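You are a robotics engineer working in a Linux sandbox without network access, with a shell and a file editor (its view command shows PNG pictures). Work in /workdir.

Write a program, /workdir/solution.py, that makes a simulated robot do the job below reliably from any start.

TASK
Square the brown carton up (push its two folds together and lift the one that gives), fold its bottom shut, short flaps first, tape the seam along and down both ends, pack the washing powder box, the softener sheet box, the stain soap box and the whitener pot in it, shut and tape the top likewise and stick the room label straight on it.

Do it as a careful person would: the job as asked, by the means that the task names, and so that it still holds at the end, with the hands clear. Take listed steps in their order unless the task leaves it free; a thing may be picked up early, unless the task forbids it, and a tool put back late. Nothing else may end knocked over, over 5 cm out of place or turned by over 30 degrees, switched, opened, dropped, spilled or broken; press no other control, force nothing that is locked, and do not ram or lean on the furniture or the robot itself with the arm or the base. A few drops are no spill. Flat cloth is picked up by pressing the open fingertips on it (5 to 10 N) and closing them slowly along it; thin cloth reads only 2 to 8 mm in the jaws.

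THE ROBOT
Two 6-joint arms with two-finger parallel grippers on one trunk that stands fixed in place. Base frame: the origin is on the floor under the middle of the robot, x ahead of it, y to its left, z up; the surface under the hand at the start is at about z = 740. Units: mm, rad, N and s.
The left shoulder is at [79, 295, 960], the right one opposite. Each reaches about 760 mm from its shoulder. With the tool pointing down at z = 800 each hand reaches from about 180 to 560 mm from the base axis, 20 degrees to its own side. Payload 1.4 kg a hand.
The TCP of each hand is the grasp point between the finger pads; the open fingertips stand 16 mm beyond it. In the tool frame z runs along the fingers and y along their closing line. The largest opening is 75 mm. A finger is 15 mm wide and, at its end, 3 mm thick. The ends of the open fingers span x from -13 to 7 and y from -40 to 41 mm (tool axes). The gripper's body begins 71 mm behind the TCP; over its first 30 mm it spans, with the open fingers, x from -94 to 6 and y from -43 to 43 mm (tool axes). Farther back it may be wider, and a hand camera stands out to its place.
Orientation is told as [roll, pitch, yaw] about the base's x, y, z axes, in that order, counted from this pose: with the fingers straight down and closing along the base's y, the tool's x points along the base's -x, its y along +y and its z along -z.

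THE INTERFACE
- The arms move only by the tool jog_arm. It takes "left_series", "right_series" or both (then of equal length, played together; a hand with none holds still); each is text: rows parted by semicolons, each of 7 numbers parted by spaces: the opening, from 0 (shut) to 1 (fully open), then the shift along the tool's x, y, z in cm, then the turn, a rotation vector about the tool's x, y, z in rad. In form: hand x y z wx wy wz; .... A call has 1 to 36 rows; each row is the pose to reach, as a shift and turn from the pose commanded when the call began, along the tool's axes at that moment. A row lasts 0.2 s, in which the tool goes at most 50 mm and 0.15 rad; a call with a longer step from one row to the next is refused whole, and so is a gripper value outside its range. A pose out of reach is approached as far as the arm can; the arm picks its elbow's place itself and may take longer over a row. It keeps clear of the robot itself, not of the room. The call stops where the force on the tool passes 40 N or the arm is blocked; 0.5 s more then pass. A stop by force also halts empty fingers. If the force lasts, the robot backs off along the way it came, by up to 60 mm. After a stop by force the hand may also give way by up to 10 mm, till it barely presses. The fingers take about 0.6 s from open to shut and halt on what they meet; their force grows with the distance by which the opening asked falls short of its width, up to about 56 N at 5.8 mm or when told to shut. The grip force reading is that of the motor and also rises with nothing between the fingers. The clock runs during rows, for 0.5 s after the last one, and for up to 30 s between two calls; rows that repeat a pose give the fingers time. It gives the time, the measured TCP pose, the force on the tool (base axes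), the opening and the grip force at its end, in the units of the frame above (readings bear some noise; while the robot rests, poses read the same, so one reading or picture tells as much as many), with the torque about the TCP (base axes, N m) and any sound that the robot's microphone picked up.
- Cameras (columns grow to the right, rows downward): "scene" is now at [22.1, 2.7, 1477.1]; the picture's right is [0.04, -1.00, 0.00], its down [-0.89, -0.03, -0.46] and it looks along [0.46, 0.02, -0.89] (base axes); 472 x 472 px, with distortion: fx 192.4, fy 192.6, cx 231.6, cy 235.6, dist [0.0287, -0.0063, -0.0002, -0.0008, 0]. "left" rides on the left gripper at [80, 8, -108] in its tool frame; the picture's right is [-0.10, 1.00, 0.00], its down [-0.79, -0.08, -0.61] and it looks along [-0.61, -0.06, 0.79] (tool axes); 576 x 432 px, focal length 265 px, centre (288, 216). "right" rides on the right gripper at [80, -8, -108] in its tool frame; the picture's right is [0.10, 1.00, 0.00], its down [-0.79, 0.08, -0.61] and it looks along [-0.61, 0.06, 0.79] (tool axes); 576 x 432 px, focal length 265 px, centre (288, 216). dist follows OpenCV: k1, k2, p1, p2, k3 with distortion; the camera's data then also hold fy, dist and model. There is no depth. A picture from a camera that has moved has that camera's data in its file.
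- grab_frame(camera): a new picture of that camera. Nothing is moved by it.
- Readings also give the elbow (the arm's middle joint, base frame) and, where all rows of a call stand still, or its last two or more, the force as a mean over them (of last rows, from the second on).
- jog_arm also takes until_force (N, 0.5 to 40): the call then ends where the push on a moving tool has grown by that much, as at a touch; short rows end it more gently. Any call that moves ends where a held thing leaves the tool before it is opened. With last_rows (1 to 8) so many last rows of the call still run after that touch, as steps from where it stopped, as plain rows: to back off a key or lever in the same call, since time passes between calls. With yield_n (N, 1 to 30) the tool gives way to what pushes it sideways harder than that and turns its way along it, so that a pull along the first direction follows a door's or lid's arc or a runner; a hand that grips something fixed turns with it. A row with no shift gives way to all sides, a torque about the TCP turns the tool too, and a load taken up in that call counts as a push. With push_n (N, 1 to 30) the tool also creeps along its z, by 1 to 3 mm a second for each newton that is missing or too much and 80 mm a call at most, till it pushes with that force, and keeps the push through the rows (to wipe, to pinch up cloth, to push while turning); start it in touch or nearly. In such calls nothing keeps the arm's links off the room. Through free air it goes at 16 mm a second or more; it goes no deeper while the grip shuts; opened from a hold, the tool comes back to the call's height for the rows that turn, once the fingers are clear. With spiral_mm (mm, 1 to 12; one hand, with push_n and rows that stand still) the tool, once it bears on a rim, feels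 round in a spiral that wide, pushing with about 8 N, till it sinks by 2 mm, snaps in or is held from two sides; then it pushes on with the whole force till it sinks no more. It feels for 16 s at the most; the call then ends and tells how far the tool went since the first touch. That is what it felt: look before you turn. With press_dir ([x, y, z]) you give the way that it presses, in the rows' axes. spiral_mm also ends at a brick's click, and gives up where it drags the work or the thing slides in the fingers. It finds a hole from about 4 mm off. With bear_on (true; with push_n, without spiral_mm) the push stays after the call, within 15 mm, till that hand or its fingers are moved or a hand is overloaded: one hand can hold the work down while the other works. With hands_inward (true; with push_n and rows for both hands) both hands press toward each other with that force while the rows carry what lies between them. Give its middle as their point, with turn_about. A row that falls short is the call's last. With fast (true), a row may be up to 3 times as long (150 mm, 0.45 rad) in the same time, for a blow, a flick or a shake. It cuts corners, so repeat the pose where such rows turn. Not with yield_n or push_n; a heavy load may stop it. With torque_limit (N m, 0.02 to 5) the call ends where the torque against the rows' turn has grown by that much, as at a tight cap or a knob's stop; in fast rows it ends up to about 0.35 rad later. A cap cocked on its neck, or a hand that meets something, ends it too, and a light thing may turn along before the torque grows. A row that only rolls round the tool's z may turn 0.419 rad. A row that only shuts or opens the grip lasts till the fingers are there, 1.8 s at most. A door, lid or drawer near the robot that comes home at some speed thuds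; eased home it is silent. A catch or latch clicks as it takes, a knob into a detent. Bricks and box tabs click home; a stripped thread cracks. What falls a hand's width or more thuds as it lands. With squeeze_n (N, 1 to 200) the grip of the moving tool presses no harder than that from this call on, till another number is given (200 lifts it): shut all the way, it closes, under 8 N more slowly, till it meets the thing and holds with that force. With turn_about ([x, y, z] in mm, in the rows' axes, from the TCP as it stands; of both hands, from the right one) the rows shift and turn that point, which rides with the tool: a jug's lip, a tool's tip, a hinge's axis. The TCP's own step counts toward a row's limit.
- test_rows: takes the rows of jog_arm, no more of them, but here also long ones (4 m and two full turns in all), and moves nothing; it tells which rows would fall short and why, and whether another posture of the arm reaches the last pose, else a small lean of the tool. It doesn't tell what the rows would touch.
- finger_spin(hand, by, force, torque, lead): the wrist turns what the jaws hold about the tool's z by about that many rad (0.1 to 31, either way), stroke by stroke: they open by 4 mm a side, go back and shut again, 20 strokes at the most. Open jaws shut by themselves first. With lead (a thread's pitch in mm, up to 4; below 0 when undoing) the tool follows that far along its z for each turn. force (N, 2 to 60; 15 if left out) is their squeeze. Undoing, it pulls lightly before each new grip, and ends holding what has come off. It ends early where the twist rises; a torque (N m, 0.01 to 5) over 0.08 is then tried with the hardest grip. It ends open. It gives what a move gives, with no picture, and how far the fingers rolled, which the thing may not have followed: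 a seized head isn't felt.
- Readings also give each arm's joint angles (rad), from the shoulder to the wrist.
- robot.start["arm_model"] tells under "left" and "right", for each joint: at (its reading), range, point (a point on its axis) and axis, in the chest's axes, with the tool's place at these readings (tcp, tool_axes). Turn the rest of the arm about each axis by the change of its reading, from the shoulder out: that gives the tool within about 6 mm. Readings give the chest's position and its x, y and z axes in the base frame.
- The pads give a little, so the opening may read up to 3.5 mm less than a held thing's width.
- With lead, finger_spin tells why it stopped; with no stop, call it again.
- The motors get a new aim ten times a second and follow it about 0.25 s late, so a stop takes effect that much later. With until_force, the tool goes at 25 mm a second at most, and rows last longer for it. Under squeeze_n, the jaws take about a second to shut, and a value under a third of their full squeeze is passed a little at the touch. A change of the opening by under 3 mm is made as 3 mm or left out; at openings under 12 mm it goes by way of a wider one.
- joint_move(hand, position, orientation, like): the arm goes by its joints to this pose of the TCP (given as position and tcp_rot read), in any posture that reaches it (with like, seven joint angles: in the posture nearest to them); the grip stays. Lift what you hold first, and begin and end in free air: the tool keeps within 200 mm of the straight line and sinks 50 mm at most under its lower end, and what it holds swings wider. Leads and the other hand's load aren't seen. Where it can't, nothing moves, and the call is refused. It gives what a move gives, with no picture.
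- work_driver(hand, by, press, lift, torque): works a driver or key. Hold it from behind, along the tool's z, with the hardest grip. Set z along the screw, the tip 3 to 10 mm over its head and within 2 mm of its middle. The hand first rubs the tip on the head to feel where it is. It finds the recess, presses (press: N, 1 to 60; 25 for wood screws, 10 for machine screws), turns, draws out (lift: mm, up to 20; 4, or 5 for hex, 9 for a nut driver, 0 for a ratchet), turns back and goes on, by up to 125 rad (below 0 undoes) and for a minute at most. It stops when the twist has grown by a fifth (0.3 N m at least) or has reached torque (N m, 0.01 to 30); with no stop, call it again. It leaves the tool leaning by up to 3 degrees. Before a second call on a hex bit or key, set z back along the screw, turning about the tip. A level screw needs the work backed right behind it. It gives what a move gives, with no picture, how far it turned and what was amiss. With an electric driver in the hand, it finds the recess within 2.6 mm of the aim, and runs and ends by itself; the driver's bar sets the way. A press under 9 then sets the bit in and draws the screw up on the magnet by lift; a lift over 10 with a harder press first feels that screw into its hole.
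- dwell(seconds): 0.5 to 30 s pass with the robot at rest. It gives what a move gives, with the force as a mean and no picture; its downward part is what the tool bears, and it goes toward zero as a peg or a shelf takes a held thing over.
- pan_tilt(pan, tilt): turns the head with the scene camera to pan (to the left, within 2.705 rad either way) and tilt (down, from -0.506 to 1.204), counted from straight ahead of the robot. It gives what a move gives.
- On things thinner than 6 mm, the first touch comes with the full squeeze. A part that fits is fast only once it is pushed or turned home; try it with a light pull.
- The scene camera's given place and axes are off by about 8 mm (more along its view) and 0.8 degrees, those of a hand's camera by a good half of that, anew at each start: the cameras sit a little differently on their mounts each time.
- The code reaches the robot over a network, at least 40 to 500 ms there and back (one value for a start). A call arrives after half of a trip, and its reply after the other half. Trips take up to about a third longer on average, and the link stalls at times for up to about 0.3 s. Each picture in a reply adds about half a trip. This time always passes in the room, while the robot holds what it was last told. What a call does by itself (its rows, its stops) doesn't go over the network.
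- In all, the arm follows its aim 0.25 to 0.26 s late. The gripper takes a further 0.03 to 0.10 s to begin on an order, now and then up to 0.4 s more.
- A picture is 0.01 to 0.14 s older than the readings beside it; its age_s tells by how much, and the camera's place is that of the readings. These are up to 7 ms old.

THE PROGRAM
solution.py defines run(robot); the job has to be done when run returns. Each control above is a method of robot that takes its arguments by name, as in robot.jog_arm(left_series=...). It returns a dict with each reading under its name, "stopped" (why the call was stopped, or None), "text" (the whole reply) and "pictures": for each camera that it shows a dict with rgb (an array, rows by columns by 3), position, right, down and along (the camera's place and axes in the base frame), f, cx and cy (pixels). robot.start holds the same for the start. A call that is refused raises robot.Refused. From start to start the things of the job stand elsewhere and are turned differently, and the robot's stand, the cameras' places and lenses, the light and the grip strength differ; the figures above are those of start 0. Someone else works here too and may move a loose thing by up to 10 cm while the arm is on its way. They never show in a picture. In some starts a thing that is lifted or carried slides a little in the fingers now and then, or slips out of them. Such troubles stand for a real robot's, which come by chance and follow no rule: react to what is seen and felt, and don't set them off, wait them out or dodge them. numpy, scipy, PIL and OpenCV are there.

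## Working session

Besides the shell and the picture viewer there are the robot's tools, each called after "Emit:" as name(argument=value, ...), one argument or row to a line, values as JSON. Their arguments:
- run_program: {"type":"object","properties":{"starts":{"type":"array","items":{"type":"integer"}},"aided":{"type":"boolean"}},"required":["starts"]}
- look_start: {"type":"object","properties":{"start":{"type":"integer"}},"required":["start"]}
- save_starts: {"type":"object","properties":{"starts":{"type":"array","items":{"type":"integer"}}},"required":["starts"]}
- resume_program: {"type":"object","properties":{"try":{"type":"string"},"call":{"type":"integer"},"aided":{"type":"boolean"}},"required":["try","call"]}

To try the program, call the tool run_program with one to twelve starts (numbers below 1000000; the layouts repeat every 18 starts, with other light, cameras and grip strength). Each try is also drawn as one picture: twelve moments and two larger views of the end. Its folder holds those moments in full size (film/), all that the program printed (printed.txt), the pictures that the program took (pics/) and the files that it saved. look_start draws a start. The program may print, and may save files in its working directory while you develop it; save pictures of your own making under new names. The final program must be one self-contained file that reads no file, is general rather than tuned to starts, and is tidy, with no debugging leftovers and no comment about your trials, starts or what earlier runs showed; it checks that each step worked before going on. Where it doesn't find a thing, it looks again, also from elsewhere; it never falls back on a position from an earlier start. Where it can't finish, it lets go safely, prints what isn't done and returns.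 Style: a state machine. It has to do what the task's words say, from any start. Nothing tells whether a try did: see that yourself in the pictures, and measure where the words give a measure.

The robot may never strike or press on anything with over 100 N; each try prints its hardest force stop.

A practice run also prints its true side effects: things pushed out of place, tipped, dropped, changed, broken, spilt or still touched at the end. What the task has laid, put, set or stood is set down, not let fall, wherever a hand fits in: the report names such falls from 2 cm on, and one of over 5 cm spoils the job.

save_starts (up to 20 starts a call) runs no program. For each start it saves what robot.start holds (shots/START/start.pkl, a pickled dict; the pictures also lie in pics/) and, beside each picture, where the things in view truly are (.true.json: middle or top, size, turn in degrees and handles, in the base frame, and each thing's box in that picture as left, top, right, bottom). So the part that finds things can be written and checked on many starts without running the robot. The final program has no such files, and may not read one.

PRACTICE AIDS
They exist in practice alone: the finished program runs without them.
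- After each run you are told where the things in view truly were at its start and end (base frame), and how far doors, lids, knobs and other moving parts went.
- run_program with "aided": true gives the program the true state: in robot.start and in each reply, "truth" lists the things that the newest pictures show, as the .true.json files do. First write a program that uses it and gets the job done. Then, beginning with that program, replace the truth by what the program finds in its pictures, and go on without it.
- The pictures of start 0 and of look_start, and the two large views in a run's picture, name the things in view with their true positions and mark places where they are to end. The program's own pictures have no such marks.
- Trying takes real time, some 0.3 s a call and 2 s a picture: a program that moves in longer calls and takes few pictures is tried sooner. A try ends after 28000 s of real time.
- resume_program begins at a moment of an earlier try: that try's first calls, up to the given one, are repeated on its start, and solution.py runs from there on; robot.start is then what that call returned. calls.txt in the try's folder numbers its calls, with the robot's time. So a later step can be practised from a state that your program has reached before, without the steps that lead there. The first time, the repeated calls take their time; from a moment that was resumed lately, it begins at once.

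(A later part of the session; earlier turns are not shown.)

```bash
cd /workdir; cat src/b_see.py
```

```text
# ---------------------------------------------------------------- pictures

# Colours are log(red / green) and log(blue / green), counted from the table's grey.
BROWN, RED, ORANGE = (0.21, -0.28), (0.78, -0.06), (0.56, -0.51)
BLUE, PINK, YELLOW, GREEN, TEAL = (-0.4, 0.5), (0.45, 0.25), (0.17, -1.3), (-0.75, -0.52), (-0.3, 0.0)
CARD_FACE, PRINTED, PAPER = 'lit card', 'lit, with white print', 'paper'


class View:
    """A picture with its camera; hidden marks the pixels in which the robot sees itself."""

    def __init__(self, picture):
        self.rgb = picture['rgb'].astype(np.float32)
        self.position = vec(*picture['position'])
        self.axes = np.column_stack([picture['right'], picture['down'], picture['along']])
        self.focal = vec(picture['f'], picture.get('fy', picture['f']))
        self.middle = vec(picture['cx'], picture['cy'])
        self.dist = vec(*picture.get('dist', np.zeros(5)))
        self.from_above = self.position[2] > 1400
        self.hidden = np.zeros(self.rgb.shape[:2], np.uint8)
        self.white = np.full(3, 150.0)
        self.shares = {}

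    def posed(self, position, axes):
        view = copy.copy(self)
        view.position, view.axes = position, axes
        return view

    def nudged(self, by):
        """With the camera shifted (mm) and turned (mrad) along its own axes."""
        return self.posed(self.position + self.axes @ by[:3], self.axes @ from_rotvec(by[3:] / 1000))

    def depth(self, points):
        return (points - self.position) @ self.axes[:, 2]

    def project(self, points):
        local = (np.atleast_2d(points) - self.position) @ self.axes
        x, y = (local[:, :2] / np.maximum(local[:, 2:], 5)).T
        if self.dist.any():
            k1, k2, p1, p2, _ = self.dist
            r2 = np.minimum(x * x + y * y, 4)
            gain = 1 + k1 * r2 + k2 * r2 * r2
            x, y = (x * gain + 2 * p1 * x * y + p2 * (r2 + 2 * x * x),
                    y * gain + p1 * (r2 + 2 * y * y) + 2 * p2 * x * y)
        return self.middle + self.focal * np.column_stack([x, y])

    def on_level(self, pixels, z):
        """Where the rays through these pixels meet the height z."""
        flat = ((np.atleast_2d(pixels) - self.middle) / self.focal).reshape(-1, 1, 2)
        flat = cv2.undistortPoints(flat, np.eye(3), self.dist).reshape(-1, 2)
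        rays = np.column_stack([flat, np.ones(len(flat))]) @ self.axes.T
        return self.position + rays * (z - self.position[2]) / np.minimum(rays[:, 2:], -1e-3)

    def paint(self, faces):
        mask = np.zeros(self.hidden.shape, np.uint8)
        for face in faces:
            cv2.fillConvexPoly(mask, np.round(self.project(face) * 8).astype(np.int32), 1, shift=3)
        return mask

    def hide(self, solids, margin):
        for points in solids:
            points = points[self.depth(points) > 15]
            if len(points) > 2:
                cv2.fillConvexPoly(self.hidden, cv2.convexHull(self.project(points).astype(np.int32)), 1)
        self.hidden = cv2.dilate(self.hidden, np.ones((2 * margin + 1,) * 2, np.uint8))

    def sample(self, image, pixels, outside=0.0):
        return map_coordinates(image, [pixels[..., 1], pixels[..., 0]], order=1, cval=outside, output=np.float32)

    def sees(self, points):
        return (self.sample(self.hidden, self.project(points), 1) < 0.01) & (self.depth(points) > 15)

    def table_colours(self):
        points = grid(range(230, 700, 10), range(-450, 450, 10), [TABLE])
        pixels = self.project(points[self.sees(points)]).astype(int)
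        return self.rgb[pixels[:, 1], pixels[:, 0]]

    def chroma(self):
        logs = np.log(self.rgb / self.white.astype(np.float32) + 0.05)
        return logs[..., ::2] - logs[..., 1:2]

    def brightness(self):
        return (self.rgb / self.white.astype(np.float32)).mean(2)

    def light(self, points):
        return float(np.median(self.sample(self.brightness(), self.project(points))))

    def likeness(self, colour, slack):
        chroma, strength = self.chroma(), norm(colour)
        along = chroma @ vec(*colour) / strength
        across = np.abs(chroma @ vec(-colour[1], colour[0])) / strength
        share = np.clip(along / strength, 0, 1) * np.clip(2 - across / (0.04 + slack * np.abs(along)), 0, 1)
        return share * np.clip(6.5 - 3 * along / strength, 0, 1) if colour == BROWN else share

    def share(self, colour):
        """How much of a colour each pixel has, from 0 to about 1."""
        if colour not in self.shares:
            if colour == CARD_FACE:
                share = self.share(BROWN) * np.minimum(self.brightness(), 1)
            elif colour == PAPER:
                share = np.clip((self.rgb[..., 2] / self.white[2] - 0.65) / 0.7, 0, 1)
            elif colour[0] == PRINTED:
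                share, light = self.likeness(colour[1], 0.4), (self.rgb / self.white).max(2)
                share = share * np.clip(2.5 * light / np.percentile(np.r_[light[share > 0.8], 1], 70) - 1, 0, 1)
                share = np.clip(np.maximum(1.3 * share, (self.brightness() - 1.05) / 0.35), 0, 1)
            else:
                share = self.likeness(colour, 0.25)
            self.shares[colour] = share.astype(np.float32)
        return self.shares[colour]

    def patches(self, colour, z, least):
        """The patches of a colour that cover at least so many mm2 at height z, as points on that level."""
        mask = ((self.share(colour) > 0.6) & (self.hidden == 0)).astype(np.uint8)
        _, labels, stats, _ = cv2.connectedComponentsWithStats(mask, connectivity=4)
        found = []
        for label in np.nonzero(stats[1:, cv2.CC_STAT_AREA] >= 12)[0] + 1:
            points = self.on_level(np.argwhere(labels == label)[:, ::-1].astype(float), z)
            middle = points.mean(0)
            area = cv2.contourArea(cv2.convexHull(points[:, :2].astype(np.float32)))
            if area >= least and 120 < middle[0] < 800 and abs(middle[1]) < 650:
                found.append((area, points))
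        return [points for _, points in sorted(found, key=lambda item: -item[0])]


def table_grey(views):
    """The colour that the bare table has in these pictures of one camera."""
    colours = np.vstack([view.table_colours() for view in views])
    colours = colours[(colours.mean(1) > 80) & (colours.mean(1) < 225)]
    chroma = np.log(colours[:, ::2] + 1) - np.log(colours[:, 1:2] + 1)
    centre = vec(-0.06, 0.03)
    for radius in (0.2, 0.15, 0.08, 0.05, 0.04):
        near = np.linalg.norm(chroma - centre, axis=1) < radius
        centre = chroma[near].mean(0)
    return np.median(colours[near], axis=0)


class Edges:
    """Points on the outline of some faces, each paired with the nearest edge of a colour in the picture."""

    def __init__(self, view, faces, colour, reach):
        corners = view.project(np.vstack(faces))
        spots, first = [], 0
        for face in faces:
            for i in range(len(face)):
                a, b = first + i, first + (i + 1) % len(face)
                count = int(np.clip(norm(corners[b] - corners[a]) / 6, 1, 20))
                spots += [(a, b, (k + 0.5) / count) for k in range(count)]
            first += len(face)
        a, b, t = np.array(spots).T
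        self.a, self.b, self.t = a.astype(int), b.astype(int), t[:, None]
        pixels = self.pixels(view, faces)
        normal = (corners[self.b] - corners[self.a])[:, ::-1] * (1, -1)
        normal /= np.linalg.norm(normal, axis=1, keepdims=True) + 1e-9
        painted = view.paint(faces)
        ahead, behind = (view.sample(painted, pixels + s * normal, 1) for s in (2, -2))
        normal *= np.sign(behind - ahead)[:, None]
        keep = (np.minimum(ahead, behind) < 0.05) & (np.maximum(ahead, behind) > 0.5)
        keep &= view.sample(view.hidden, pixels, 1) < 0.01
        self.expected = int(keep.sum())

        steps = np.arange(-reach - 2, reach + 2.1, 0.5)
        lines = pixels[:, None] + steps[:, None] * normal[:, None]
        fall = -2 * gaussian_filter1d(view.sample(view.share(colour), lines), 2, axis=1, order=1)
        fall[view.sample(view.hidden, lines + 2 * normal[:, None], 1) > 0.01] = 0
        best = 3 + (fall * np.exp(-0.5 * (steps / reach) ** 2))[:, 3:-3].argmax(1)
        before, peak, after = (fall[np.arange(len(best)), best + k] for k in (-1, 0, 1))
        keep &= (peak > 0.07) & (peak >= before) & (peak >= after) & (before * after > 0)
        offset = steps[best] + 0.25 * (before - after) / np.minimum(before - 2 * peak + after, -1e-9)
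        self.a, self.b, self.t, self.normal = self.a[keep], self.b[keep], self.t[keep], normal[keep]
        self.found = (pixels + offset[:, None] * normal)[keep]

    def pixels(self, view, faces):
        corners = np.vstack(faces)
        return view.project(corners[self.a] * (1 - self.t) + corners[self.b] * self.t)

    def misses(self, view, faces):
        return ((self.pixels(view, faces) - self.found) * self.normal).sum(1)


@dataclass
class Fit:
    x: np.ndarray
    matched: int
    expected: int

    def good(self, share=0.6, least=25):
        return self.matched >= max(least, share * self.expected)


def fit_outlines(scene, guess, spread, reaches, also=None):
    """Fit parameters x so that the outlines of scene(x), a list of (view, faces, colour), lie on the edges seen.

    spread is how far x may be from the guess, reaches are the search widths (px) of the rounds, and also(x)
    may give further misses.
    """
    guess, spread = np.asarray(guess, float), np.asarray(spread, float)
    x = guess.copy()
    for reach in reaches:
        edges = [Edges(*item, reach) for item in scene(x)]

        def misses(values):
            parts = [e.misses(view, faces) for e, (view, faces, _) in zip(edges, scene(values))]
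            return np.concatenate(parts + ([also(values)] if also else []))

        now = misses(x)
        slopes = np.column_stack([(misses(x + step) - now) * 100 for step in np.diag(spread) / 100])
        step, noise = np.zeros(len(x)), max(1.2, reach / 4)
        for _ in range(6):
            weights = 1 / (1 + ((now + slopes @ step) / noise) ** 2) / noise ** 2
            step = -np.linalg.solve(slopes.T @ (weights[:, None] * slopes) + np.eye(len(x)),
                                    slopes.T @ (weights * now) + (x - guess) / spread)
        x = x + step * spread
    return Fit(x, int((np.abs(misses(x)) < 1.6).sum()), sum(e.expected for e in edges))


def best_overlap(scene, candidates):
    """The candidate whose faces cover most of their colour and least else."""
    def gain(x):
        total = 0.0
        for view, faces, colour in scene(x):
            inside = (view.paint(faces) > view.hidden)
            total += (view.share(colour)[inside] - 0.5).sum() / view.focal[0] ** 2
        return total
    return max(candidates, key=gain)


def fingertips(views):
    """The pixels of the two open fingertips, which stay dark in all pictures of one hand's camera."""
    brightest = np.max([view.rgb.mean(2) for view in views], axis=0)
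    tips = []
    for left in (175, 321):
        window = brightest[150:225, left:left + 80]
        dark = window < (np.percentile(window, 70) + np.percentile(window, 4)) / 2
        labels = cv2.connectedComponents(dark.astype(np.uint8))[1]
        rows, columns = np.nonzero(labels == np.bincount(labels[-1], dark[-1]).argmax())
        tips.append((left + columns[rows <= rows.min() + 3].mean(), 150 + rows.min()))
    return np.array(tips)


# ---------------------------------------------------------------- shapes

LONG, SHORT, HEIGHT, FLAP, CARD = 220.0, 150.0, 96.0, 75.0, 3.3
NEAR, FAR, RIGHT, LEFT = range(4)


def placed(faces, origin, R):
    return [origin + face @ R.T for face in faces]


def strip(half, y0, z0, y1, z1):
    return np.array([(-half, y0, z0), (half, y0, z0), (half, y1, z1), (-half, y1, z1)])


FLAT_TOP = [strip(120, 182.5, 7.5, 36, 12.5), strip(123.5, 36, 12.5, -184, 12.5)]


def flat_faces(x, y, yaw):
    """The upper side of the flat carton; its short wall lies on the left."""
    return placed(FLAT_TOP, vec(x, y, TABLE), rz(yaw))


def disc(centre, radius, z):
    return np.array([centre + (radius * cos(a), radius * sin(a), z) for a in range(0, 360, 15)])


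def oblong(x0, y0, x1, y1, z):
    return np.array([(x0, y0, z), (x1, y0, z), (x1, y1, z), (x0, y1, z)], float)


def prism(top, depth):
    bottom = top - depth * UP
    return [top, bottom] + [np.array([top[i - 1], top[i], bottom[i], bottom[i - 1]]) for i in range(len(top))]


# The gun's x runs from its handle towards its roller, its z across the tape.
ROLLER, HUB, GUN_LEVEL = vec(141.5, -50.5, 0), vec(35.5, 8.5, 0), TABLE + 29
GUN_FACES = {RED: [disc(HUB, 37, 23.5)] + prism(oblong(-152, -27.7, -27, -6.3, 17.5), 35),
             ORANGE: prism(disc(HUB, 54, 24), 48)}
GUN_POINTS = np.vstack([disc(centre, radius, z)[::2] for centre, radius in ((HUB, 54), (ROLLER, 12)) for z in (-29, 29)]
                       + [grid((-153, -93, -33), (-29, -5), (-17, 17))])


def gun_scene(views, gun):
    return [(view, placed(faces, gun.p, gun.R), colour) for view in views for colour, faces in GUN_FACES.items()]


def lying_gun(x, y, yaw):
    return Aim(vec(x, y, GUN_LEVEL), rz(yaw))


# The label's x runs along it, from the end that overhangs its feeder.
LABEL_LEVEL = TABLE + 75
LABEL = oblong(-57, -38, 57, 38, 0)
LABEL_BODY, LABEL_HEADER = grid((-50, -25, 0, 25), (-31, 31), [0]), grid((42, 50), (-28, 0, 28), [0])
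FEEDER_RIM = np.vstack([grid((-15, 20, 55), (-46, 46), [0]), grid([66], (-25, 25), [0])])
FEEDER_SIDES = np.vstack([grid((-15, 25, 60), [55], (-30, -55)), grid([-28], (-10, 35), [-62])])


def lying_label(x, y, yaw, rise=0):
    return Aim(vec(x, y, LABEL_LEVEL + rise), rz(yaw))


def label_scene(views, label):
    return [(view, placed([LABEL], label.p, label.R), PAPER) for view in views]


def label_likeness(view, places, yaw):
    """How much each of these places looks like a white label with a teal header on a dark feeder."""
    def seen(image, spots, outside):
        points = (places[:, None] + spots @ rz(yaw).T).reshape(-1, 3)
        values = np.where(view.sees(points), view.sample(image, view.project(points)), outside)
        return values.reshape(len(places), -1).mean(1)

    light = np.minimum(view.brightness(), 1.3)
    return (seen(light, LABEL_BODY, 0) - seen(light, FEEDER_RIM, 1) - seen(light, FEEDER_SIDES, 1)
            + 0.5 * seen(view.share(TEAL), LABEL_HEADER, 0))


def feeder_block(label, overhang=0):
    return Block(label.at(vec(23 - overhang / 2, 0, -37)), label.R, vec(54 + overhang / 2, 56, 38))


@dataclass(frozen=True)
class Good:
    """A thing to be packed: its length, width and height, and the y and z of its foot's place in the carton."""
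    name: str
    colour: tuple
    size: tuple
    seat: tuple

    @property
    def round(self):
        return self.size[0] == self.size[1]

    def top(self):
        x, y, z = vec(*self.size) / 2
        return disc(np.zeros(3), x, z) if self.round else oblong(-x, -y, x, y, z)

    def corners(self):
        return np.vstack([self.top(), self.top() * (1, 1, -1)])

    def lying(self, x, y, yaw):
        return Aim(vec(x, y, TABLE + 4 + self.size[2] / 2), rz(yaw))


GOODS = (Good('washing powder box', BLUE, (100, 52, 32), (35, 0)),
         Good('softener sheet box', PINK, (95, 50, 26), (-33, 0)),
         Good('stain soap box', YELLOW, (72, 46, 26), (-33, 26)),
         Good('whitener pot', GREEN, (51, 51, 40), (34, 32)))


@dataclass
class Carton:
    """The opened carton: x runs along its long walls, z along the tube, and the flaps count from straight."""
    centre: np.ndarray
    R: np.ndarray
    corner: float = 90.0
    upper: tuple = (0, 0, 0, 0)
    lower: tuple = (0, 0, 0, 0)

    @property
    def yaw(self):
        return heading(self.R[:, 1]) - 90

    def at(self, x, y, z):
        return self.centre + self.R @ vec(x, y, z)

    def wall(self, index):
        """The middle of a wall, its outward normal and its half length along it, in the carton's axes."""
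        along = vec(sin(self.corner), cos(self.corner), 0)
        sign = 1 if index in (FAR, LEFT) else -1
        if index in (NEAR, FAR):
            return sign * along * LONG / 2, sign * EX, EY * SHORT / 2
        return sign * EY * SHORT / 2, sign * np.cross(UP, along), along * LONG / 2

    def faces(self):
        faces = []
        for index in range(4):
            middle, normal, half = self.wall(index)
            rise = UP * HEIGHT / 2
            middle = middle + normal * CARD / 2
            faces.append(np.array([middle - half - rise, middle + half - rise, middle + half + rise,
                                   middle - half + rise]))
            for sign, angle in ((1, self.upper[index]), (-1, self.lower[index])):
                hinge = middle + sign * (rise + UP * CARD * sin(angle) * (index in (RIGHT, LEFT)))
                end = hinge + FLAP * (sign * UP * cos(angle) - normal * sin(angle))
                faces.append(np.array([hinge - half, hinge + half, end + half, end - half]))
        return placed(faces, self.centre, self.R)

    def roof(self):
        """The level faces on top, which catch the light."""
        faces = self.faces()
        top = max(face[:, 2].max() for face in faces)
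        return [face for face in faces if face[:, 2].min() > top - 28]

    def panels(self):
        blocks = []
        for a, b, _, d in self.faces():
            R = np.column_stack([unit(b - a), unit(d - a), unit(np.cross(b - a, d - a))])
            blocks.append(Block((b + d) / 2, R, vec(norm(b - a) / 2, norm(d - a) / 2, 1)))
        return blocks

    def bulk(self):
        points = (np.vstack(self.faces()) - self.centre) @ self.R
        low, high = points.min(0), points.max(0)
        return Block(self.centre + self.R @ (low + high) / 2, self.R, (high - low) / 2)

    def flap_point(self, index, inward, up, along=0):
        """A point given from the middle of an upper flap's hinge; along counts to the left or ahead."""
        middle, normal, half = self.wall(index)
        return self.at(*(middle - normal * (inward + CARD / 2) + UP * (HEIGHT / 2 + up) + unit(half) * along))

    def flap_push(self, index, inward, up):
        """The direction that turns an upper flap shut at that point."""
        return self.R @ unit(-self.wall(index)[1] * up - UP * inward)
```

```bash
cd /workdir; cat src/c_rig.py; cat src/y_recover.py src/z_run.py
```

```text
# ---------------------------------------------------------------- the robot

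ROW_SHIFT, ROW_TURN, ROWS_PER_CALL = 48.0, 0.145, 36
HEAD_TILT = 1.1
ARM_MARGIN = 35
# Ways round things: so high over the start, so high over the goal, and there so far aside and back.
DETOURS = ((0, 0, 0, 0), (70, 0, 0, 0), (0, 70, 0, 0), (70, 70, 0, 0), (60, 60, 110, 0), (140, 140, 0, 0),
           (110, 0, 0, 90), (0, 110, 0, 90), (120, 120, 200, 0), (0, 120, 200, 0), (120, 0, 200, 0))


class Rig:
    """Moves both arms in true coordinates and takes pictures with the true camera poses."""

    def __init__(self, robot):
        self.robot = robot
        self.left, self.right = Arm('left', 1, robot.start), Arm('right', -1, robot.start)
        self.arms = {'left': self.left, 'right': self.right}
        self.scene_error = np.zeros(6)
        self.whites = {}
        self.fixed = [PLATFORM, MAST]
        self.heard = Counter()
        self.unsure = set()
        self.settings = {}

    def call(self, control, **arguments):
        try:
            reply = getattr(self.robot, control)(**arguments)
        except self.robot.Refused as refusal:
            raise Trouble(f'{control} was refused: {refusal}')
        if 'left_position' in reply:
            for arm in self.arms.values():
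                arm.read(reply)
        for line in reply['text'].split('\n'):
            if line.startswith('heard'):
                self.heard.update(line.replace(',', ' ').split()[1:])
        return reply

    def wait(self, seconds):
        self.call('dwell', seconds=seconds)

    def move(self, pace=40, rows=1, hold=1, gliding=False, **aims):
        """Go straight from aim to aim, by at most pace mm a row and in at least so many rows for each.

        The jaws go to their new opening at once or, gliding, along with the hand.
        """
        aims = {name: way if isinstance(way, list) else [way] for name, way in aims.items()}
        last = {name: self.arms[name].aim for name in aims}
        for name in aims:
            self.arms[name].extra = np.zeros(3)
        steps = []
        for targets in zip(*aims.values()):
            targets = {name: replace(aim, gap=last[name].gap) if aim.gap is None else aim
                       for name, aim in zip(aims, targets)}
            count = max([rows] + [int(np.ceil(max(norm(aim.p - last[name].p) / pace,
                                                  norm(to_rotvec(last[name].R.T @ aim.R)) / 0.12)))
                                  for name, aim in targets.items()])
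            steps += [{name: last[name].towards(aim, (k + 1) / count, gliding) for name, aim in targets.items()}
                      for k in range(count)]
            last = targets
        self.play(steps + steps[-1:] * hold)

    def play(self, steps):
        """Send steps, each a dict of aims, as rows."""
        for step in steps:
            for name, aim in step.items():
                if joints_for(self.arms[name].side, aim.p, aim.R)[1] < -0.12:
                    raise Trouble(f'the {name} hand cannot reach {np.round(aim.p)}')
        for _ in range(8):
            steps = self.send(steps)
            if not steps:
                return
        raise Trouble('the arms keep stopping')

    def send(self, steps):
        """Play steps and give back those that are left after a harmless stop."""
        arms = [self.arms[name] for name in steps[0]]
        rows, last = [], [Aim(*arm.sent) for arm in arms]
        for index, step in enumerate(steps):
            poses = [Aim(*arm.command(step[arm.name]), step[arm.name].gap) for arm in arms]
            count = int(max(max(norm(b.p - a.p) / ROW_SHIFT, norm(to_rotvec(a.R.T @ b.R)) / ROW_TURN)
                            for a, b in zip(last, poses))) + 1
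            rows += [(index, [a.towards(b, (k + 1) / count) for a, b in zip(last, poses)]) for k in range(count)]
            last = poses
        for first in range(0, len(rows), ROWS_PER_CALL):
            part = rows[first:first + ROWS_PER_CALL]
            series = {}
            for i, arm in enumerate(arms):
                p, R = arm.sent
                series[arm.name + '_series'] = '; '.join(
                    ' '.join(f'{value:.5f}' for value in (min(1, poses[i].gap / OPEN), *((poses[i].p - p) @ R / 10),
                                                          *to_rotvec(R.T @ poses[i].R))) for _, poses in part)
            reply = self.call('jog_arm', **series, **self.settings)
            self.settings = {}
            for arm, pose in zip(arms, part[-1][1]):
                arm.sent, arm.aim = (pose.p, pose.R), steps[part[-1][0]][arm.name]
            if 'out of reach' in reply['text']:
                self.unsure.update(arm.name for arm in arms)
            if reply['stopped']:
                for arm in arms:
                    arm.start_afresh(arm.aim.gap)
                    self.unsure.add(arm.name)
                if 'left the tool' not in reply['text']:
                    raise Trouble(f'the arm was stopped: {reply["stopped"]}')
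                row = int(reply['text'].split('stopped in row ')[1].split()[0].strip(':;,'))
                return steps[part[min(row, len(part)) - 1][0]:]
        return []

    def grip(self, arm, force=200):
        """Shut a hand where it is, with no more than that force from now on."""
        self.settings = dict(squeeze_n=force)
        self.move(rows=6, **{arm.name: replace(arm.aim, gap=PINCH)})

    def track(self, rows=2, pressing=False, beside=(), **aims):
        """Go to aims, making up for the distance by which each hand has lagged; gives the worst lag.

        A hand that is pressing lags along its force for a good reason. Aims beside them are sent as they are.
        """
        extras = {name: self.arms[name].extra for name in aims}
        self.move(rows=rows, hold=0, gliding=True, **dict(beside),
                  **{name: aim.shifted(extras[name]) for name, aim in aims.items()})
        worst = 0
        for name, aim in aims.items():
            arm, force = self.arms[name], aim.load[:3]
            lag = aim.at(arm.work_point) - arm.now().at(arm.work_point)
            if pressing and force.any():
                lag -= unit(force) * (lag @ unit(force))
            arm.extra = np.clip(extras[name] + 0.6 * lag, -30, 30)
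            worst = max(worst, norm(lag))
        return worst

    def follow(self, repeats=0, rows=2, pressing=False, patience=0, holder=None, **aims):
        """Track aims one after another. Where the hands lag, the last one is repeated, and with patience any.

        A holder is the hand that keeps the work in place. It gives under the push, and the aims go along with it.
        """
        stations, beside, drift = list(zip(*aims.values())), {}, np.zeros(3)
        held = holder.staying() if holder else None
        for targets in stations:
            last = targets is stations[-1] and repeats
            for _ in range(1 + (repeats if last else patience)):
                if holder:
                    force = held.load[:3] - 0.6 * targets[0].load[:3] * (1, 1, 0)
                    beside = {holder.name: put(held.at(TIP), held.R, held.gap, force)}
                shifted = {name: aim.shifted(drift) for name, aim in zip(aims, targets)}
                lag = self.track(rows, pressing, beside, **shifted)
                if holder:
                    drift = (holder.now().at(TIP) - held.at(TIP)) * (1, 1, 0)
                if max(lag, 0.8 * norm(drift)) > 32:
                    raise Trouble('something is in the way of a hand')
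                if lag < (3 if last else 8):
                    break
        return drift

    def resync(self, arm):
        """Make sure which pose the robot takes as commanded. Near to its own body, that has to wait."""
        arm.start_afresh(arm.aim.gap)
        with suppress(Trouble):
            self.call('joint_move', hand=arm.name, position=arm.told[0].tolist(), orientation=arm.told[1].tolist(),
                      like=np.insert(arm.q, 2, 0).tolist())
            self.unsure.discard(arm.name)

    def route(self, arm, stations, count):
        """Aims along straight lines in joint angles."""
        angles = np.array([joints_for(arm.side, aim.p, aim.R)[0] for aim in stations])
        way = np.r_[0, np.cumsum(np.abs(np.diff(angles, axis=0) * (2.5, 2.5, 2, 1, 1, 1)).max(1) + 1e-6)]
        count = count or max(2, int(way[-1] / 0.11) + 1)
        return [Aim(*chain(arm.side, vec(*(np.interp(s, way, column) for column in angles.T)))[2:], stations[-1].gap)
                for s in np.linspace(0, way[-1], count + 1)[1:]]

    def plan(self, goals, blocks):
        """Routes that keep clear of the blocks and of the other arm, and by how much they fall short of that."""
        blocks = self.fixed + blocks
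        weights = [2] + [0.65 if block is PLATFORM else 1 for block in blocks]
        starts = {name: arm.aim.slack() for name, arm in self.arms.items()}

        def rooms(step):
            poses = {**starts, **step}
            apart = ball_gap(*(self.arms[name].balls(poses[name]) for name in poses)) - ARM_MARGIN
            return np.hstack([apart] + [self.arms[name].clearances(step[name], blocks) * weights for name in step])

        needed = np.minimum(25, np.minimum(rooms({name: starts[name] for name in goals}), rooms(goals)) - 4)
        best = None
        for rise, fall, aside, back in DETOURS:
            stations = {}
            for name, goal in goals.items():
                out = vec(-back, self.arms[name].side * aside, 0)
                stations[name] = [starts[name], starts[name].shifted(UP * rise + out * (rise > 0)),
                                  goal.shifted(UP * fall + out * (fall > 0)), goal]
            count = max(len(self.route(self.arms[name], way, 0)) for name, way in stations.items())
            routes = {name: self.route(self.arms[name], way, count) for name, way in stations.items()}
            spare = min((rooms(dict(zip(routes, step))) - needed).min() for step in zip(*routes.values()))
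            if best is None or spare > best[0]:
                best = spare, routes
            if spare >= 0:
                break
        return best

    def travel(self, blocks, **goals):
        """Bring hands through free air to their goals."""
        for name in self.unsure & set(goals):
            self.resync(self.arms[name])
        spare, routes = self.plan(goals, blocks)
        if spare < -12 and len(goals) > 1:
            for name in sorted(goals, key=lambda n: -self.plan({n: goals[n]}, blocks)[0]):
                self.travel(blocks, **{name: goals[name]})
        elif spare < -20:
            raise Trouble(f'no free way for the {list(goals)[0]} hand')
        else:
            self.move(pace=45, **routes)

    def snap(self, camera):
        """A picture as the robot gives it, with the robot's own parts marked."""
        view = View(self.call('grab_frame', camera=camera)['pictures'][camera])
        if camera == 'scene':
            view.mounted = view.position, view.axes
            seen = view.nudged(self.scene_error)
        else:
            arm = self.arms[camera]
            _, _, p, R = chain(arm.side, arm.q)
            view.angles = arm.q - PLAY * arm.way
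            view.mounted = (view.position - p) @ R, R.T @ view.axes
            seen = self.hand_view(arm, view, arm.offset, arm.mount)
        solids = [grid(np.linspace(-100, 150, 6), np.linspace(-425, 425, 30), (860, 890))]
        for arm in self.arms.values():
            now = arm.now()
            solids += arm.hand_parts(now)[:4 if arm.name == camera else 5]
            for link in arm.link_balls(now).reshape(3, 7, 4)[:0 if arm.name == camera else 3]:
                solids.append((link[:, None, :3] + link[:, None, 3:] * grid(*[(-0.8, 0.8)] * 3)).reshape(-1, 3))
        seen.hide(solids, 2 if camera == 'scene' else 6)
        seen.white = self.whites.get(camera, seen.white)
        return seen

    @staticmethod
    def hand_view(arm, view, offset, mount):
        _, _, p, R = chain(arm.side, view.angles + offset)
        return view.posed(p + R @ view.mounted[0], R @ view.mounted[1]).nudged(mount)

    @staticmethod
    def looking(arm, target, R, distance, angle=17):
        """The aim that shows a target to the hand's camera, clear of the fingers."""
        return put(target, R, OPEN, point=arm.camera() + distance * vec(-sin(angle), 0, cos(angle)))

    def parked(self, name):
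        side = self.arms[name].side
        return Aim(vec(230, 480 * side, 1000), tool(0, 0, 40 * side))


    # ------------------------------------------------------------ trouble

    def advance(self, step):
        """Do a step and give the next one. After trouble, that is one from which the job can be taken up again."""
        try:
            return step()
        except (Trouble, ValueError, cv2.error) as trouble:
            print(f'{step.__name__}: {trouble}')
        self.tries[step.__name__] += 1
        hopeless = self.tries[step.__name__] > TRIES
        if step == self.give_up:
            return None if hopeless else step
        if step == self.back_off:
            return self.give_up if hopeless else step
        self.resume = self.give_up if hopeless else self.remedy(step)
        return self.back_off

    def remedy(self, step):
        """The step to go on with after this one went wrong."""
        if self.left.taken_at:
            return self.stow_good
        if self.right.taken_at:
            return self.lay_gun_down if step not in (self.take_label, self.stick_label) else self.stick_label
        remedies = {
            self.survey: (self.calibrate, self.place_flat, self.open_carton),
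            self.hang_tube: (self.stand_up, self.square_up),
            self.hold_long_flap: (self.fold_short_flaps, self.fold_long_flaps, self.fold_short_top_flaps,
                                  self.fold_right_top_flap, self.hold_right_top_flap),
            self.hold_right_top_flap if self.packed else self.fold_long_flaps: (self.hold_long_flap,
                                                                                self.fold_left_top_flap),
            self.after_taping: (self.tape_far_end, self.tape_seam, self.tape_near_end, self.lay_gun_down),
            self.check_turn: (self.tip_over, self.turn_upright),
            self.tip_over: (self.check_turn,),
            self.hold_far_flap: (self.bend_near_flap_out,),
            self.check_good: (self.pick_good, self.stow_good),
            self.press_label: (self.stick_label,)}
        return next((remedy for remedy, steps in remedies.items() if step in steps), step)

    def draw_back(self, *arms):
        """Stop pushing, let go of all but what is carried, and lift the hands as far as they have room."""
        self.rig.move(rows=4, **{arm.name: replace(arm.staying(), gap=arm.aim.gap)
                                 if arm.taken_at or arm.aim.gap == CLOSED else replace(arm.staying(), gap=OPEN)
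                                 for arm in arms})
        for arm in sorted(arms, key=lambda arm: arm.side):
            here = arm.aim.slack()
            if here.p[2] < TABLE + 260:
                ways = [[here.shifted(30 * UP), here.shifted(vec(ahead, 0, rise))]
                        for rise in (130, 100, 70, 40) for ahead in (0, -30, 30)]
                way = max(ways, key=lambda way: min(12, arm.room(way[1], self.rig.fixed)))
                self.rig.move(pace=25, **{arm.name: way})

    def back_off(self):
        """Take away the hands, but for those that must keep their hold for the step that follows."""
        holding = {self.take_tube: self.left, self.hang_tube: self.right}.get(self.resume)
        free = [arm for arm in self.rig.arms.values() if arm is not holding]
        self.places.clear()
        self.draw_back(*free)
        self.stand_back(*(arm.name for arm in free))
        if self.resume == self.stow_good:
            self.look_at_carton()
        return self.resume

    def give_up(self):
        """Set down what is carried where it was taken, and leave the job as it is, with the hands clear."""
        for name, arm in self.rig.arms.items():
            if arm.taken_at:
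                self.rig.travel(self.blocks(), **{name: arm.taken_at.shifted(80 * UP)})
                self.rig.move(pace=20, **{name: arm.taken_at})
                arm.carry()
        self.draw_back(self.left, self.right)
        self.park()
        return None


def run(robot):
    job = Job(robot)
    step = job.get_ready
    while step:
        step = job.advance(step)
    print('Not done: ' + '; '.join(job.to_do) + '.' if job.to_do else 'The job is done.')
```

```bash
cd /workdir; cat src/a_core.py; cat src/h_label.py
```

```text
"""Square, fold, tape, pack, shut, tape and label a carton with two arms.

Lengths are in mm, forces in N, joint angles in rad and all other angles in degrees.
"""
import copy
import itertools
from collections import Counter
from contextlib import suppress
from dataclasses import dataclass, field, replace

import cv2
import numpy as np
from scipy.ndimage import gaussian_filter1d, map_coordinates


class Trouble(Exception):
    """A step did not do what it should."""


# ---------------------------------------------------------------- geometry

def vec(*values):
    return np.array(values, float)


def unit(v):
    return np.asarray(v, float) / np.linalg.norm(v)


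def norm(v):
    return float(np.linalg.norm(v))


def ramp(value, start, end):
    """0 up to start, 1 from end on, linear between."""
    return min(1.0, max(0.0, (value - start) / (end - start)))


def wrap(degrees, period=360):
    return (degrees + period / 2) % period - period / 2


def cos(degrees):
    return np.cos(np.radians(degrees))


def sin(degrees):
    return np.sin(np.radians(degrees))


def heading(v):
    return float(np.degrees(np.arctan2(v[1], v[0])))


def rx(a):
    c, s = cos(a), sin(a)
    return np.array([[1, 0, 0], [0, c, -s], [0, s, c]])


def ry(a):
    c, s = cos(a), sin(a)
    return np.array([[c, 0, s], [0, 1, 0], [-s, 0, c]])


def rz(a):
    c, s = cos(a), sin(a)
    return np.array([[c, -s, 0], [s, c, 0], [0, 0, 1]])


def from_rotvec(w):
    return cv2.Rodrigues(np.asarray(w, float))[0]


def to_rotvec(R):
    return cv2.Rodrigues(np.ascontiguousarray(R))[0].ravel()


def frame(z, x):
    """Axes with the given z and an x as near to the given one as can be."""
    z = unit(z)
    x = unit(x - z * (x @ z))
    return np.column_stack([x, np.cross(z, x), z])


def grid(*axes):
    return np.array(list(itertools.product(*axes)), float)


EX, EY, UP = np.eye(3)
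LEVEL = np.eye(3)
DOWN = np.diag([-1.0, 1.0, -1.0])
TABLE = 740.0


def tool(roll=0, pitch=0, yaw=0):
    return rz(yaw) @ ry(pitch) @ rx(roll) @ DOWN


def pointing(azimuth, dip, roll=0):
    """Tool axes with the fingers towards azimuth and dip below level; roll 0 has the camera below."""
    return rz(azimuth) @ ry(dip - 90) @ DOWN @ rz(roll)


# ---------------------------------------------------------------- arms

JOINT_LOW = vec(-2.58, -1.535, 0.035, -1.535, 0.035, -2.059)
JOINT_HIGH = vec(3.019, 2.059, 3.054, 1.535, 3.106, 2.059)
STIFFNESS = vec(80, 80, 80, 11, 11, 11)
FRICTION = vec(7, 17, 18, 18, 17, 19) / 1000
PLAY = vec(3, 1, 0, 0, 2, 2.7) / 1000
UPPER_ARM, FOREARM, FOREARM_RISE, WRIST_DROP = 264, 245, 60, 74
WRIST_TO_TCP = vec(44, 0, 166.3)
TIP = vec(0, 0, 16)
OPEN, CLOSED, PINCH = 75.0, 1.5, 0.0


def finger(gap, side=1):
    """The end of one finger's pad in the tool frame."""
    return vec(0, side * gap / 2, 16)


def chain(side, q):
    """The joints' places and axes, the TCP and the tool's axes at joint angles q."""
    a = np.degrees(q)
    swing = rz(-side * a[0])
    base = vec(60, 300 * side, 960)
    shoulder = base + 20 * swing[:, 0]
    elbow = shoulder + swing @ ry(a[1]) @ vec(0, 0, UPPER_ARM)
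    fore = elbow + swing @ ry(a[1] + a[2] - 90) @ vec(FOREARM, 0, FOREARM_RISE)
    link = swing @ ry(a[1] + a[2] + a[3] - 180)
    wrist = fore - WRIST_DROP * link[:, 2]
    hand = link @ rx(side * (a[4] - 90))
    R = hand @ rz(side * a[5]) @ DOWN
    places = np.array([base, shoulder, elbow, fore, wrist, wrist])
    axes = np.array([-side * UP, swing[:, 1], swing[:, 1], swing[:, 1], side * link[:, 0], side * hand[:, 2]])
    return places, axes, wrist + R @ WRIST_TO_TCP, R


def joints_for(side, p, R):
    """Joint angles for a tool pose, and how far they stay from their limits."""
    wrist = p - R @ WRIST_TO_TCP - vec(60, 300 * side, 960)
    swing = heading(wrist)
    local = rz(-swing) @ R
    tilt = np.arcsin(np.clip(local[1, 2], -1, 1))
    pitch = np.arctan2(-local[0, 2], -local[2, 2])
    rest = (ry(np.degrees(pitch)) @ rx(np.degrees(tilt))).T @ local @ DOWN
    out = np.hypot(wrist[0], wrist[1]) - 20 + WRIST_DROP * np.sin(pitch)
    up = wrist[2] + WRIST_DROP * np.cos(pitch)
    span, lower = np.hypot(out, up), np.hypot(FOREARM, FOREARM_RISE)
    bend = np.arccos(np.clip((span ** 2 - UPPER_ARM ** 2 - lower ** 2) / (2 * UPPER_ARM * lower), -1, 1))
    shoulder = np.arctan2(out, up) - np.arctan2(lower * np.sin(bend), UPPER_ARM + lower * np.cos(bend))
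    elbow = bend - np.arctan2(FOREARM, FOREARM_RISE)
    q = vec(-side * np.radians(swing), shoulder, elbow + np.pi / 2, pitch - shoulder - elbow + np.pi / 2,
            side * tilt + np.pi / 2, side * np.arctan2(rest[1, 0], rest[0, 0]))
    return q, min((q - JOINT_LOW).min(), (JOINT_HIGH - q).min(), (UPPER_ARM + lower - span) / 60)


@dataclass
class Aim:
    """A pose of the TCP, an opening (None keeps it) and the force and torque that the hand exerts."""
    p: np.ndarray
    R: np.ndarray
    gap: float = None
    load: np.ndarray = field(default_factory=lambda: np.zeros(6))

    def at(self, point):
        return self.p + self.R @ point

    def shifted(self, by, **changes):
        return replace(self, p=self.p + by, **changes)

    def slack(self, **changes):
        return replace(self, load=np.zeros(6), **changes)

    def carry(self, local):
        """A pose that is given in this one's frame."""
        return Aim(self.at(local.p), self.R @ local.R, local.gap)

    def inverse(self):
        return Aim(-self.p @ self.R, self.R.T)

    def towards(self, other, t, gliding=False):
        R = self.R @ from_rotvec(to_rotvec(self.R.T @ other.R) * t)
        gap = self.gap + (other.gap - self.gap) * t if gliding else other.gap
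        return Aim(self.p + (other.p - self.p) * t, R, gap, self.load + (other.load - self.load) * t)


def put(place, R, gap=None, force=(0, 0, 0), point=TIP):
    """The aim that has a point of the tool at a place, pushing there with a force."""
    lever = R @ point
    return Aim(place - lever, R, gap, np.r_[force, np.cross(lever / 1000, force)])


class Arm:
    """One arm: its calibration, and the commands that make its soft joints go where they should."""

    def __init__(self, name, side, reading):
        self.name, self.side = name, side
        self.offset, self.mount = np.zeros(6), np.zeros(6)
        self.friction = FRICTION.copy()
        self.way = np.zeros(6)
        self.extra = np.zeros(3)
        self.taken_at = None
        self.carry()
        self.read(reading)
        self.start_afresh(self.width)

    def carry(self, points=np.zeros((0, 3)), weight=0.0, weight_at=np.zeros(3), work_point=TIP):
        """Note what the hand holds, in the tool's frame."""
        self.carried, self.weight, self.weight_at, self.work_point = points, weight, weight_at, work_point
        self.taken_at = (self.taken_at or self.aim) if len(points) else None

    def read(self, reading):
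        self.q = np.delete(reading[self.name + '_joint angles'], 2)
        self.told = vec(*reading[self.name + '_position']), vec(*reading[self.name + '_tcp_rot'])
        self.width = reading[self.name + '_grip_width']
        self.force = vec(*reading[self.name + '_wrist_force'])

    def start_afresh(self, gap):
        """Take the pose that is read as the one that is commanded."""
        self.sent = self.told[0], tool(*np.degrees(self.told[1]))
        self.aim = replace(self.now(), gap=gap)
        self.turned_at = self.q + self.offset

    def now(self):
        _, _, p, R = chain(self.side, self.q + self.offset - PLAY * self.way)
        return Aim(p, R, self.width)

    def staying(self):
        """The aim that keeps the hand where it is, bearing down as it does but pushing no other way."""
        return put(self.now().at(TIP), self.aim.R, self.aim.gap, self.aim.load[2] * UP)

    def command(self, aim):
        """The pose to ask for so that the hand truly gets to the aim, against load and friction."""
        q = joints_for(self.side, aim.p, aim.R)[0]
        places, axes, _, _ = chain(self.side, q)
        moments = (np.cross(aim.p - places, aim.load[:3]) / 1000 + aim.load[3:]
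                   + np.cross(aim.at(self.weight_at) - places, self.weight * UP) / 1000)
        q = q + (axes * moments).sum(1) / STIFFNESS
        gone = q - self.turned_at
        moved = (gone * self.way > 0) | (np.abs(gone) > 0.003)
        self.way = np.where(moved, np.sign(gone), self.way)
        self.turned_at = np.where(moved, q, self.turned_at)
        q = q - self.offset + (0.9 * self.friction + PLAY) * self.way
        return chain(self.side, np.clip(q, JOINT_LOW + 0.005, JOINT_HIGH - 0.005))[2:]

    def camera(self):
        return vec(80, 8 * self.side, -108)

    def hand_parts(self, aim):
        """Convex sets of points that enclose the fingers, the body, the wrist and the camera."""
        half = (self.width if aim.gap is None else aim.gap) / 2
        parts = [FINGER * (1, s, 1) + (0, s * half, 0) for s in (1, -1)]
        parts += [BODY, WRIST, CAMERA_BOX + self.camera()]
        if len(self.carried):
            parts.append(self.carried)
        return [aim.p + part @ aim.R.T for part in parts]

    def link_balls(self, aim):
        q = joints_for(self.side, aim.p, aim.R)[0]
        places = chain(self.side, q)[0]
        return np.vstack([np.column_stack([np.linspace(places[i], places[i + 1], 7), np.full(7, radius)])
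                          for i, radius in ((1, 42), (2, 36), (3, 36))])

    def balls(self, aim):
        """The arm as balls: x, y, z and radius. The part at the shoulder is left out."""
        hand = np.vstack(self.hand_parts(aim))
        return np.vstack([self.link_balls(aim)[3:], np.column_stack([hand, np.zeros(len(hand))])])

    def clearances(self, aim, blocks):
        """How freely the arm holds an aim: its joints' margin and its distance from each block, in mm."""
        balls = self.balls(aim)
        gaps = [(block.distance(balls[:, :3]) - balls[:, 3]).min() for block in blocks]
        return vec(150 * joints_for(self.side, aim.p, aim.R)[1], *gaps)

    def room(self, aim, blocks=()):
        return self.clearances(aim, blocks).min()


FINGER = np.array([(x, y, z) for z in (16, 5, -12, -30, -55, -71) for k in [min(1, (16 - z) / 71)]
                   for x in (7, -3 - 27 * k, -13 - 52 * k) for y in (0, 3 + 22 * k)])
BODY = grid((-94, -44, 6), (-43, 0, 43), (-101, -86, -71))
WRIST = np.array([(-44 + 33 * cos(a), 33 * sin(a), z) for a in range(0, 360, 45) for z in (-120, -145, -170, -195)])
CAMERA_BOX = np.vstack([grid((-15, 15), (-15, 15), (-28, 0)) @ ry(-38).T, [(-25, 0, -10), (-50, 0, -17)]])


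@dataclass
class Block:
    """A box that the arms keep away from."""
    centre: np.ndarray
    R: np.ndarray
    half: np.ndarray

    @staticmethod
    def between(low, high):
        low, high = vec(*low), vec(*high)
        return Block((low + high) / 2, LEVEL, (high - low) / 2)

    def distance(self, points):
        d = np.abs((points - self.centre) @ self.R) - self.half
        return np.linalg.norm(np.maximum(d, 0), axis=1) + np.minimum(d.max(1), 0)


PLATFORM = Block.between((-300, -430, 600), (152, 430, 892))
MAST = Block.between((-85, -35, 890), (5, 35, 1600))
TABLE_TOP = Block.between((0, -900, 600), (1200, 900, TABLE))
LOW_THINGS = Block.between((0, -900, 600), (1200, 900, TABLE + 75))


def ball_gap(a, b):
    return (np.linalg.norm(a[:, None, :3] - b[None, :, :3], axis=2) - a[:, None, 3] - b[None, :, 3]).min()


    # ------------------------------------------------------------ the label

    @staticmethod
    def see_label(view):
        """The label on its feeder in a picture from above: x, y and yaw, or None."""
        places = grid(range(350, 820, 7), range(-640, -100, 7), [LABEL_LEVEL])
        likeness = {yaw: label_likeness(view, places, yaw) for yaw in range(-42, 43, 7)}
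        yaw = max(likeness, key=lambda turn: likeness[turn].max())
        guess = np.r_[places[likeness[yaw].argmax(), :2], yaw]
        fit = fit_outlines(lambda x: label_scene([view], lying_label(*x)), guess, (6, 6, 5),
                           (8, 5, 3, 3, 3)[2 * view.from_above:])
        return fit.x if likeness[yaw].max() > 0.12 and fit.good(0.5, 6) else None

    @staticmethod
    def label_grip(label, x, z, gap=PINCH, dip=25):
        """The right fingertips at a place in the label's frame, one over the other and pointing along it."""
        return put(label.at(vec(x, 0, z)), label.R @ pointing(0, dip, -90), gap)

    def take_label(self):
        """Pinch the end of the label that overhangs the feeder, and lift the label off."""
        rig = self.rig
        self.park('right')
        self.look_at_carton()
        place = self.search('label', self.see_label, self.right, ((520, -380), (600, -300)))
        rig.travel(self.blocks(), right=self.label_grip(lying_label(*place), -75, 75, 50))
        view = rig.snap('right')
        fit = fit_outlines(lambda x: label_scene([view], lying_label(*x)), np.r_[place, 0], (12, 12, 3, 8),
                           (25, 16, 10, 6, 4, 3))
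        if not fit.good(0.5, 15):
            raise Trouble('the label is not where it was')
        label = lying_label(*fit.x)
        rig.move(pace=20, hold=0, right=self.label_grip(label, -80, 10, 50))
        rig.follow(1, right=[self.label_grip(label, x, 0, 50) for x in (-70, -55, -41)])
        rig.grip(self.right)
        rig.move(pace=12, right=[self.label_grip(label, -38, 30), self.label_grip(label, -50, 85)])
        if rig.snap('right').light(label.p + grid((20, 35), (-30, -20), [0]) @ label.R.T) > 0.9:
            raise Trouble('the label is still on the feeder')
        hanging = grid([0], (-38, 38), [0]), grid([80], (-38, 38), [-70])
        self.right.carry(np.vstack(hanging) @ pointing(0, 25, -90) + TIP)
        rig.travel(self.blocks(), right=self.right.aim.shifted(vec(460 - self.right.aim.p[0], 0, 40)))
        return self.stick_label

    def label_spot(self):
        """Where the label belongs: along the seam, on the left half of the top."""
        return Aim(self.carton.at(0, 30, LID - 4), self.carton.R)

    def stick_label(self):
        """Lay the label on the carton from its free end on, and hold it there while the right hand lets go."""
        rig, spot = self.rig, self.label_spot()

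        def holding(z, force=0):
            return put(spot.at(vec(22, 0, z)), spot.R @ pointing(-85, 50), CLOSED, -force * UP)

        rig.travel(self.blocks(), right=self.label_grip(spot, -15, 105, dip=30))
        self.right.carry()
        rig.follow(1, right=[self.label_grip(spot, -15, 85, dip=30)])
        rig.follow(right=[self.label_grip(spot, x, z, dip=30) for x, z in
                          ((-15, 72), (-18, 60), (-26, 46), (-34, 32), (-40, 18), (-43, 6))], rows=3)
        rig.travel(self.blocks(), left=holding(50))
        rig.follow(left=[holding(20), holding(9, 1), holding(3, 3), holding(0, 7)], rows=3, pressing=True)
        rig.move(rows=4, right=self.label_grip(spot, -43, 10, 14, 30))
        rig.move(pace=10, right=self.label_grip(spot, -80, 16, 14, 30))
        rig.move(left=holding(50), hold=0)
        self.stand_back('left')
        rig.move(right=self.label_grip(spot, -85, 90, 14, 30), hold=0)
        self.park('right')
        return self.press_label

    def see_stuck_label(self):
        """The label on the carton as seen from above, and by how much it is askew."""
        view, spot = self.rig.snap('scene'), self.label_spot()

        def lying(x):
            return spot.carry(Aim(vec(x[0], x[1], 0), rz(x[2])))

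        def scene(x):
            return label_scene([view], lying(x))

        guess = best_overlap(scene, grid(range(-50, 51, 10), range(-50, 31, 10), range(-40, 41, 8)))
        fit = fit_outlines(scene, guess, (8, 8, 6), (3, 3, 3))
        if not fit.good(0.4, 6):
            raise Trouble('the label is not on the carton')
        return lying(fit.x), fit.x[2]

    def press_label(self):
        """Press the label down from its middle to both ends."""
        rig = self.rig
        label, _ = self.see_stuck_label()
        carton = self.carton

        def dab(x, z, force=0):
            return put(label.at(vec(x, 0, z)), carton.R @ tool(0, -18), 44, -force * UP)

        rig.travel(self.blocks(), left=dab(0, 60))
        for x in (0, 22, 44, -22, -44):
            rig.follow(left=[dab(x, 22)])
            rig.follow(left=[dab(x, 0, 6)], rows=3, pressing=True)
            rig.move(left=dab(x, 22), hold=0)
        rig.move(left=dab(x, 70), hold=0)
        self.park()
        self.look_at_carton()
        if abs(self.see_stuck_label()[1]) < 10:
            self.finish('sticking the label on straight')
        return None
```

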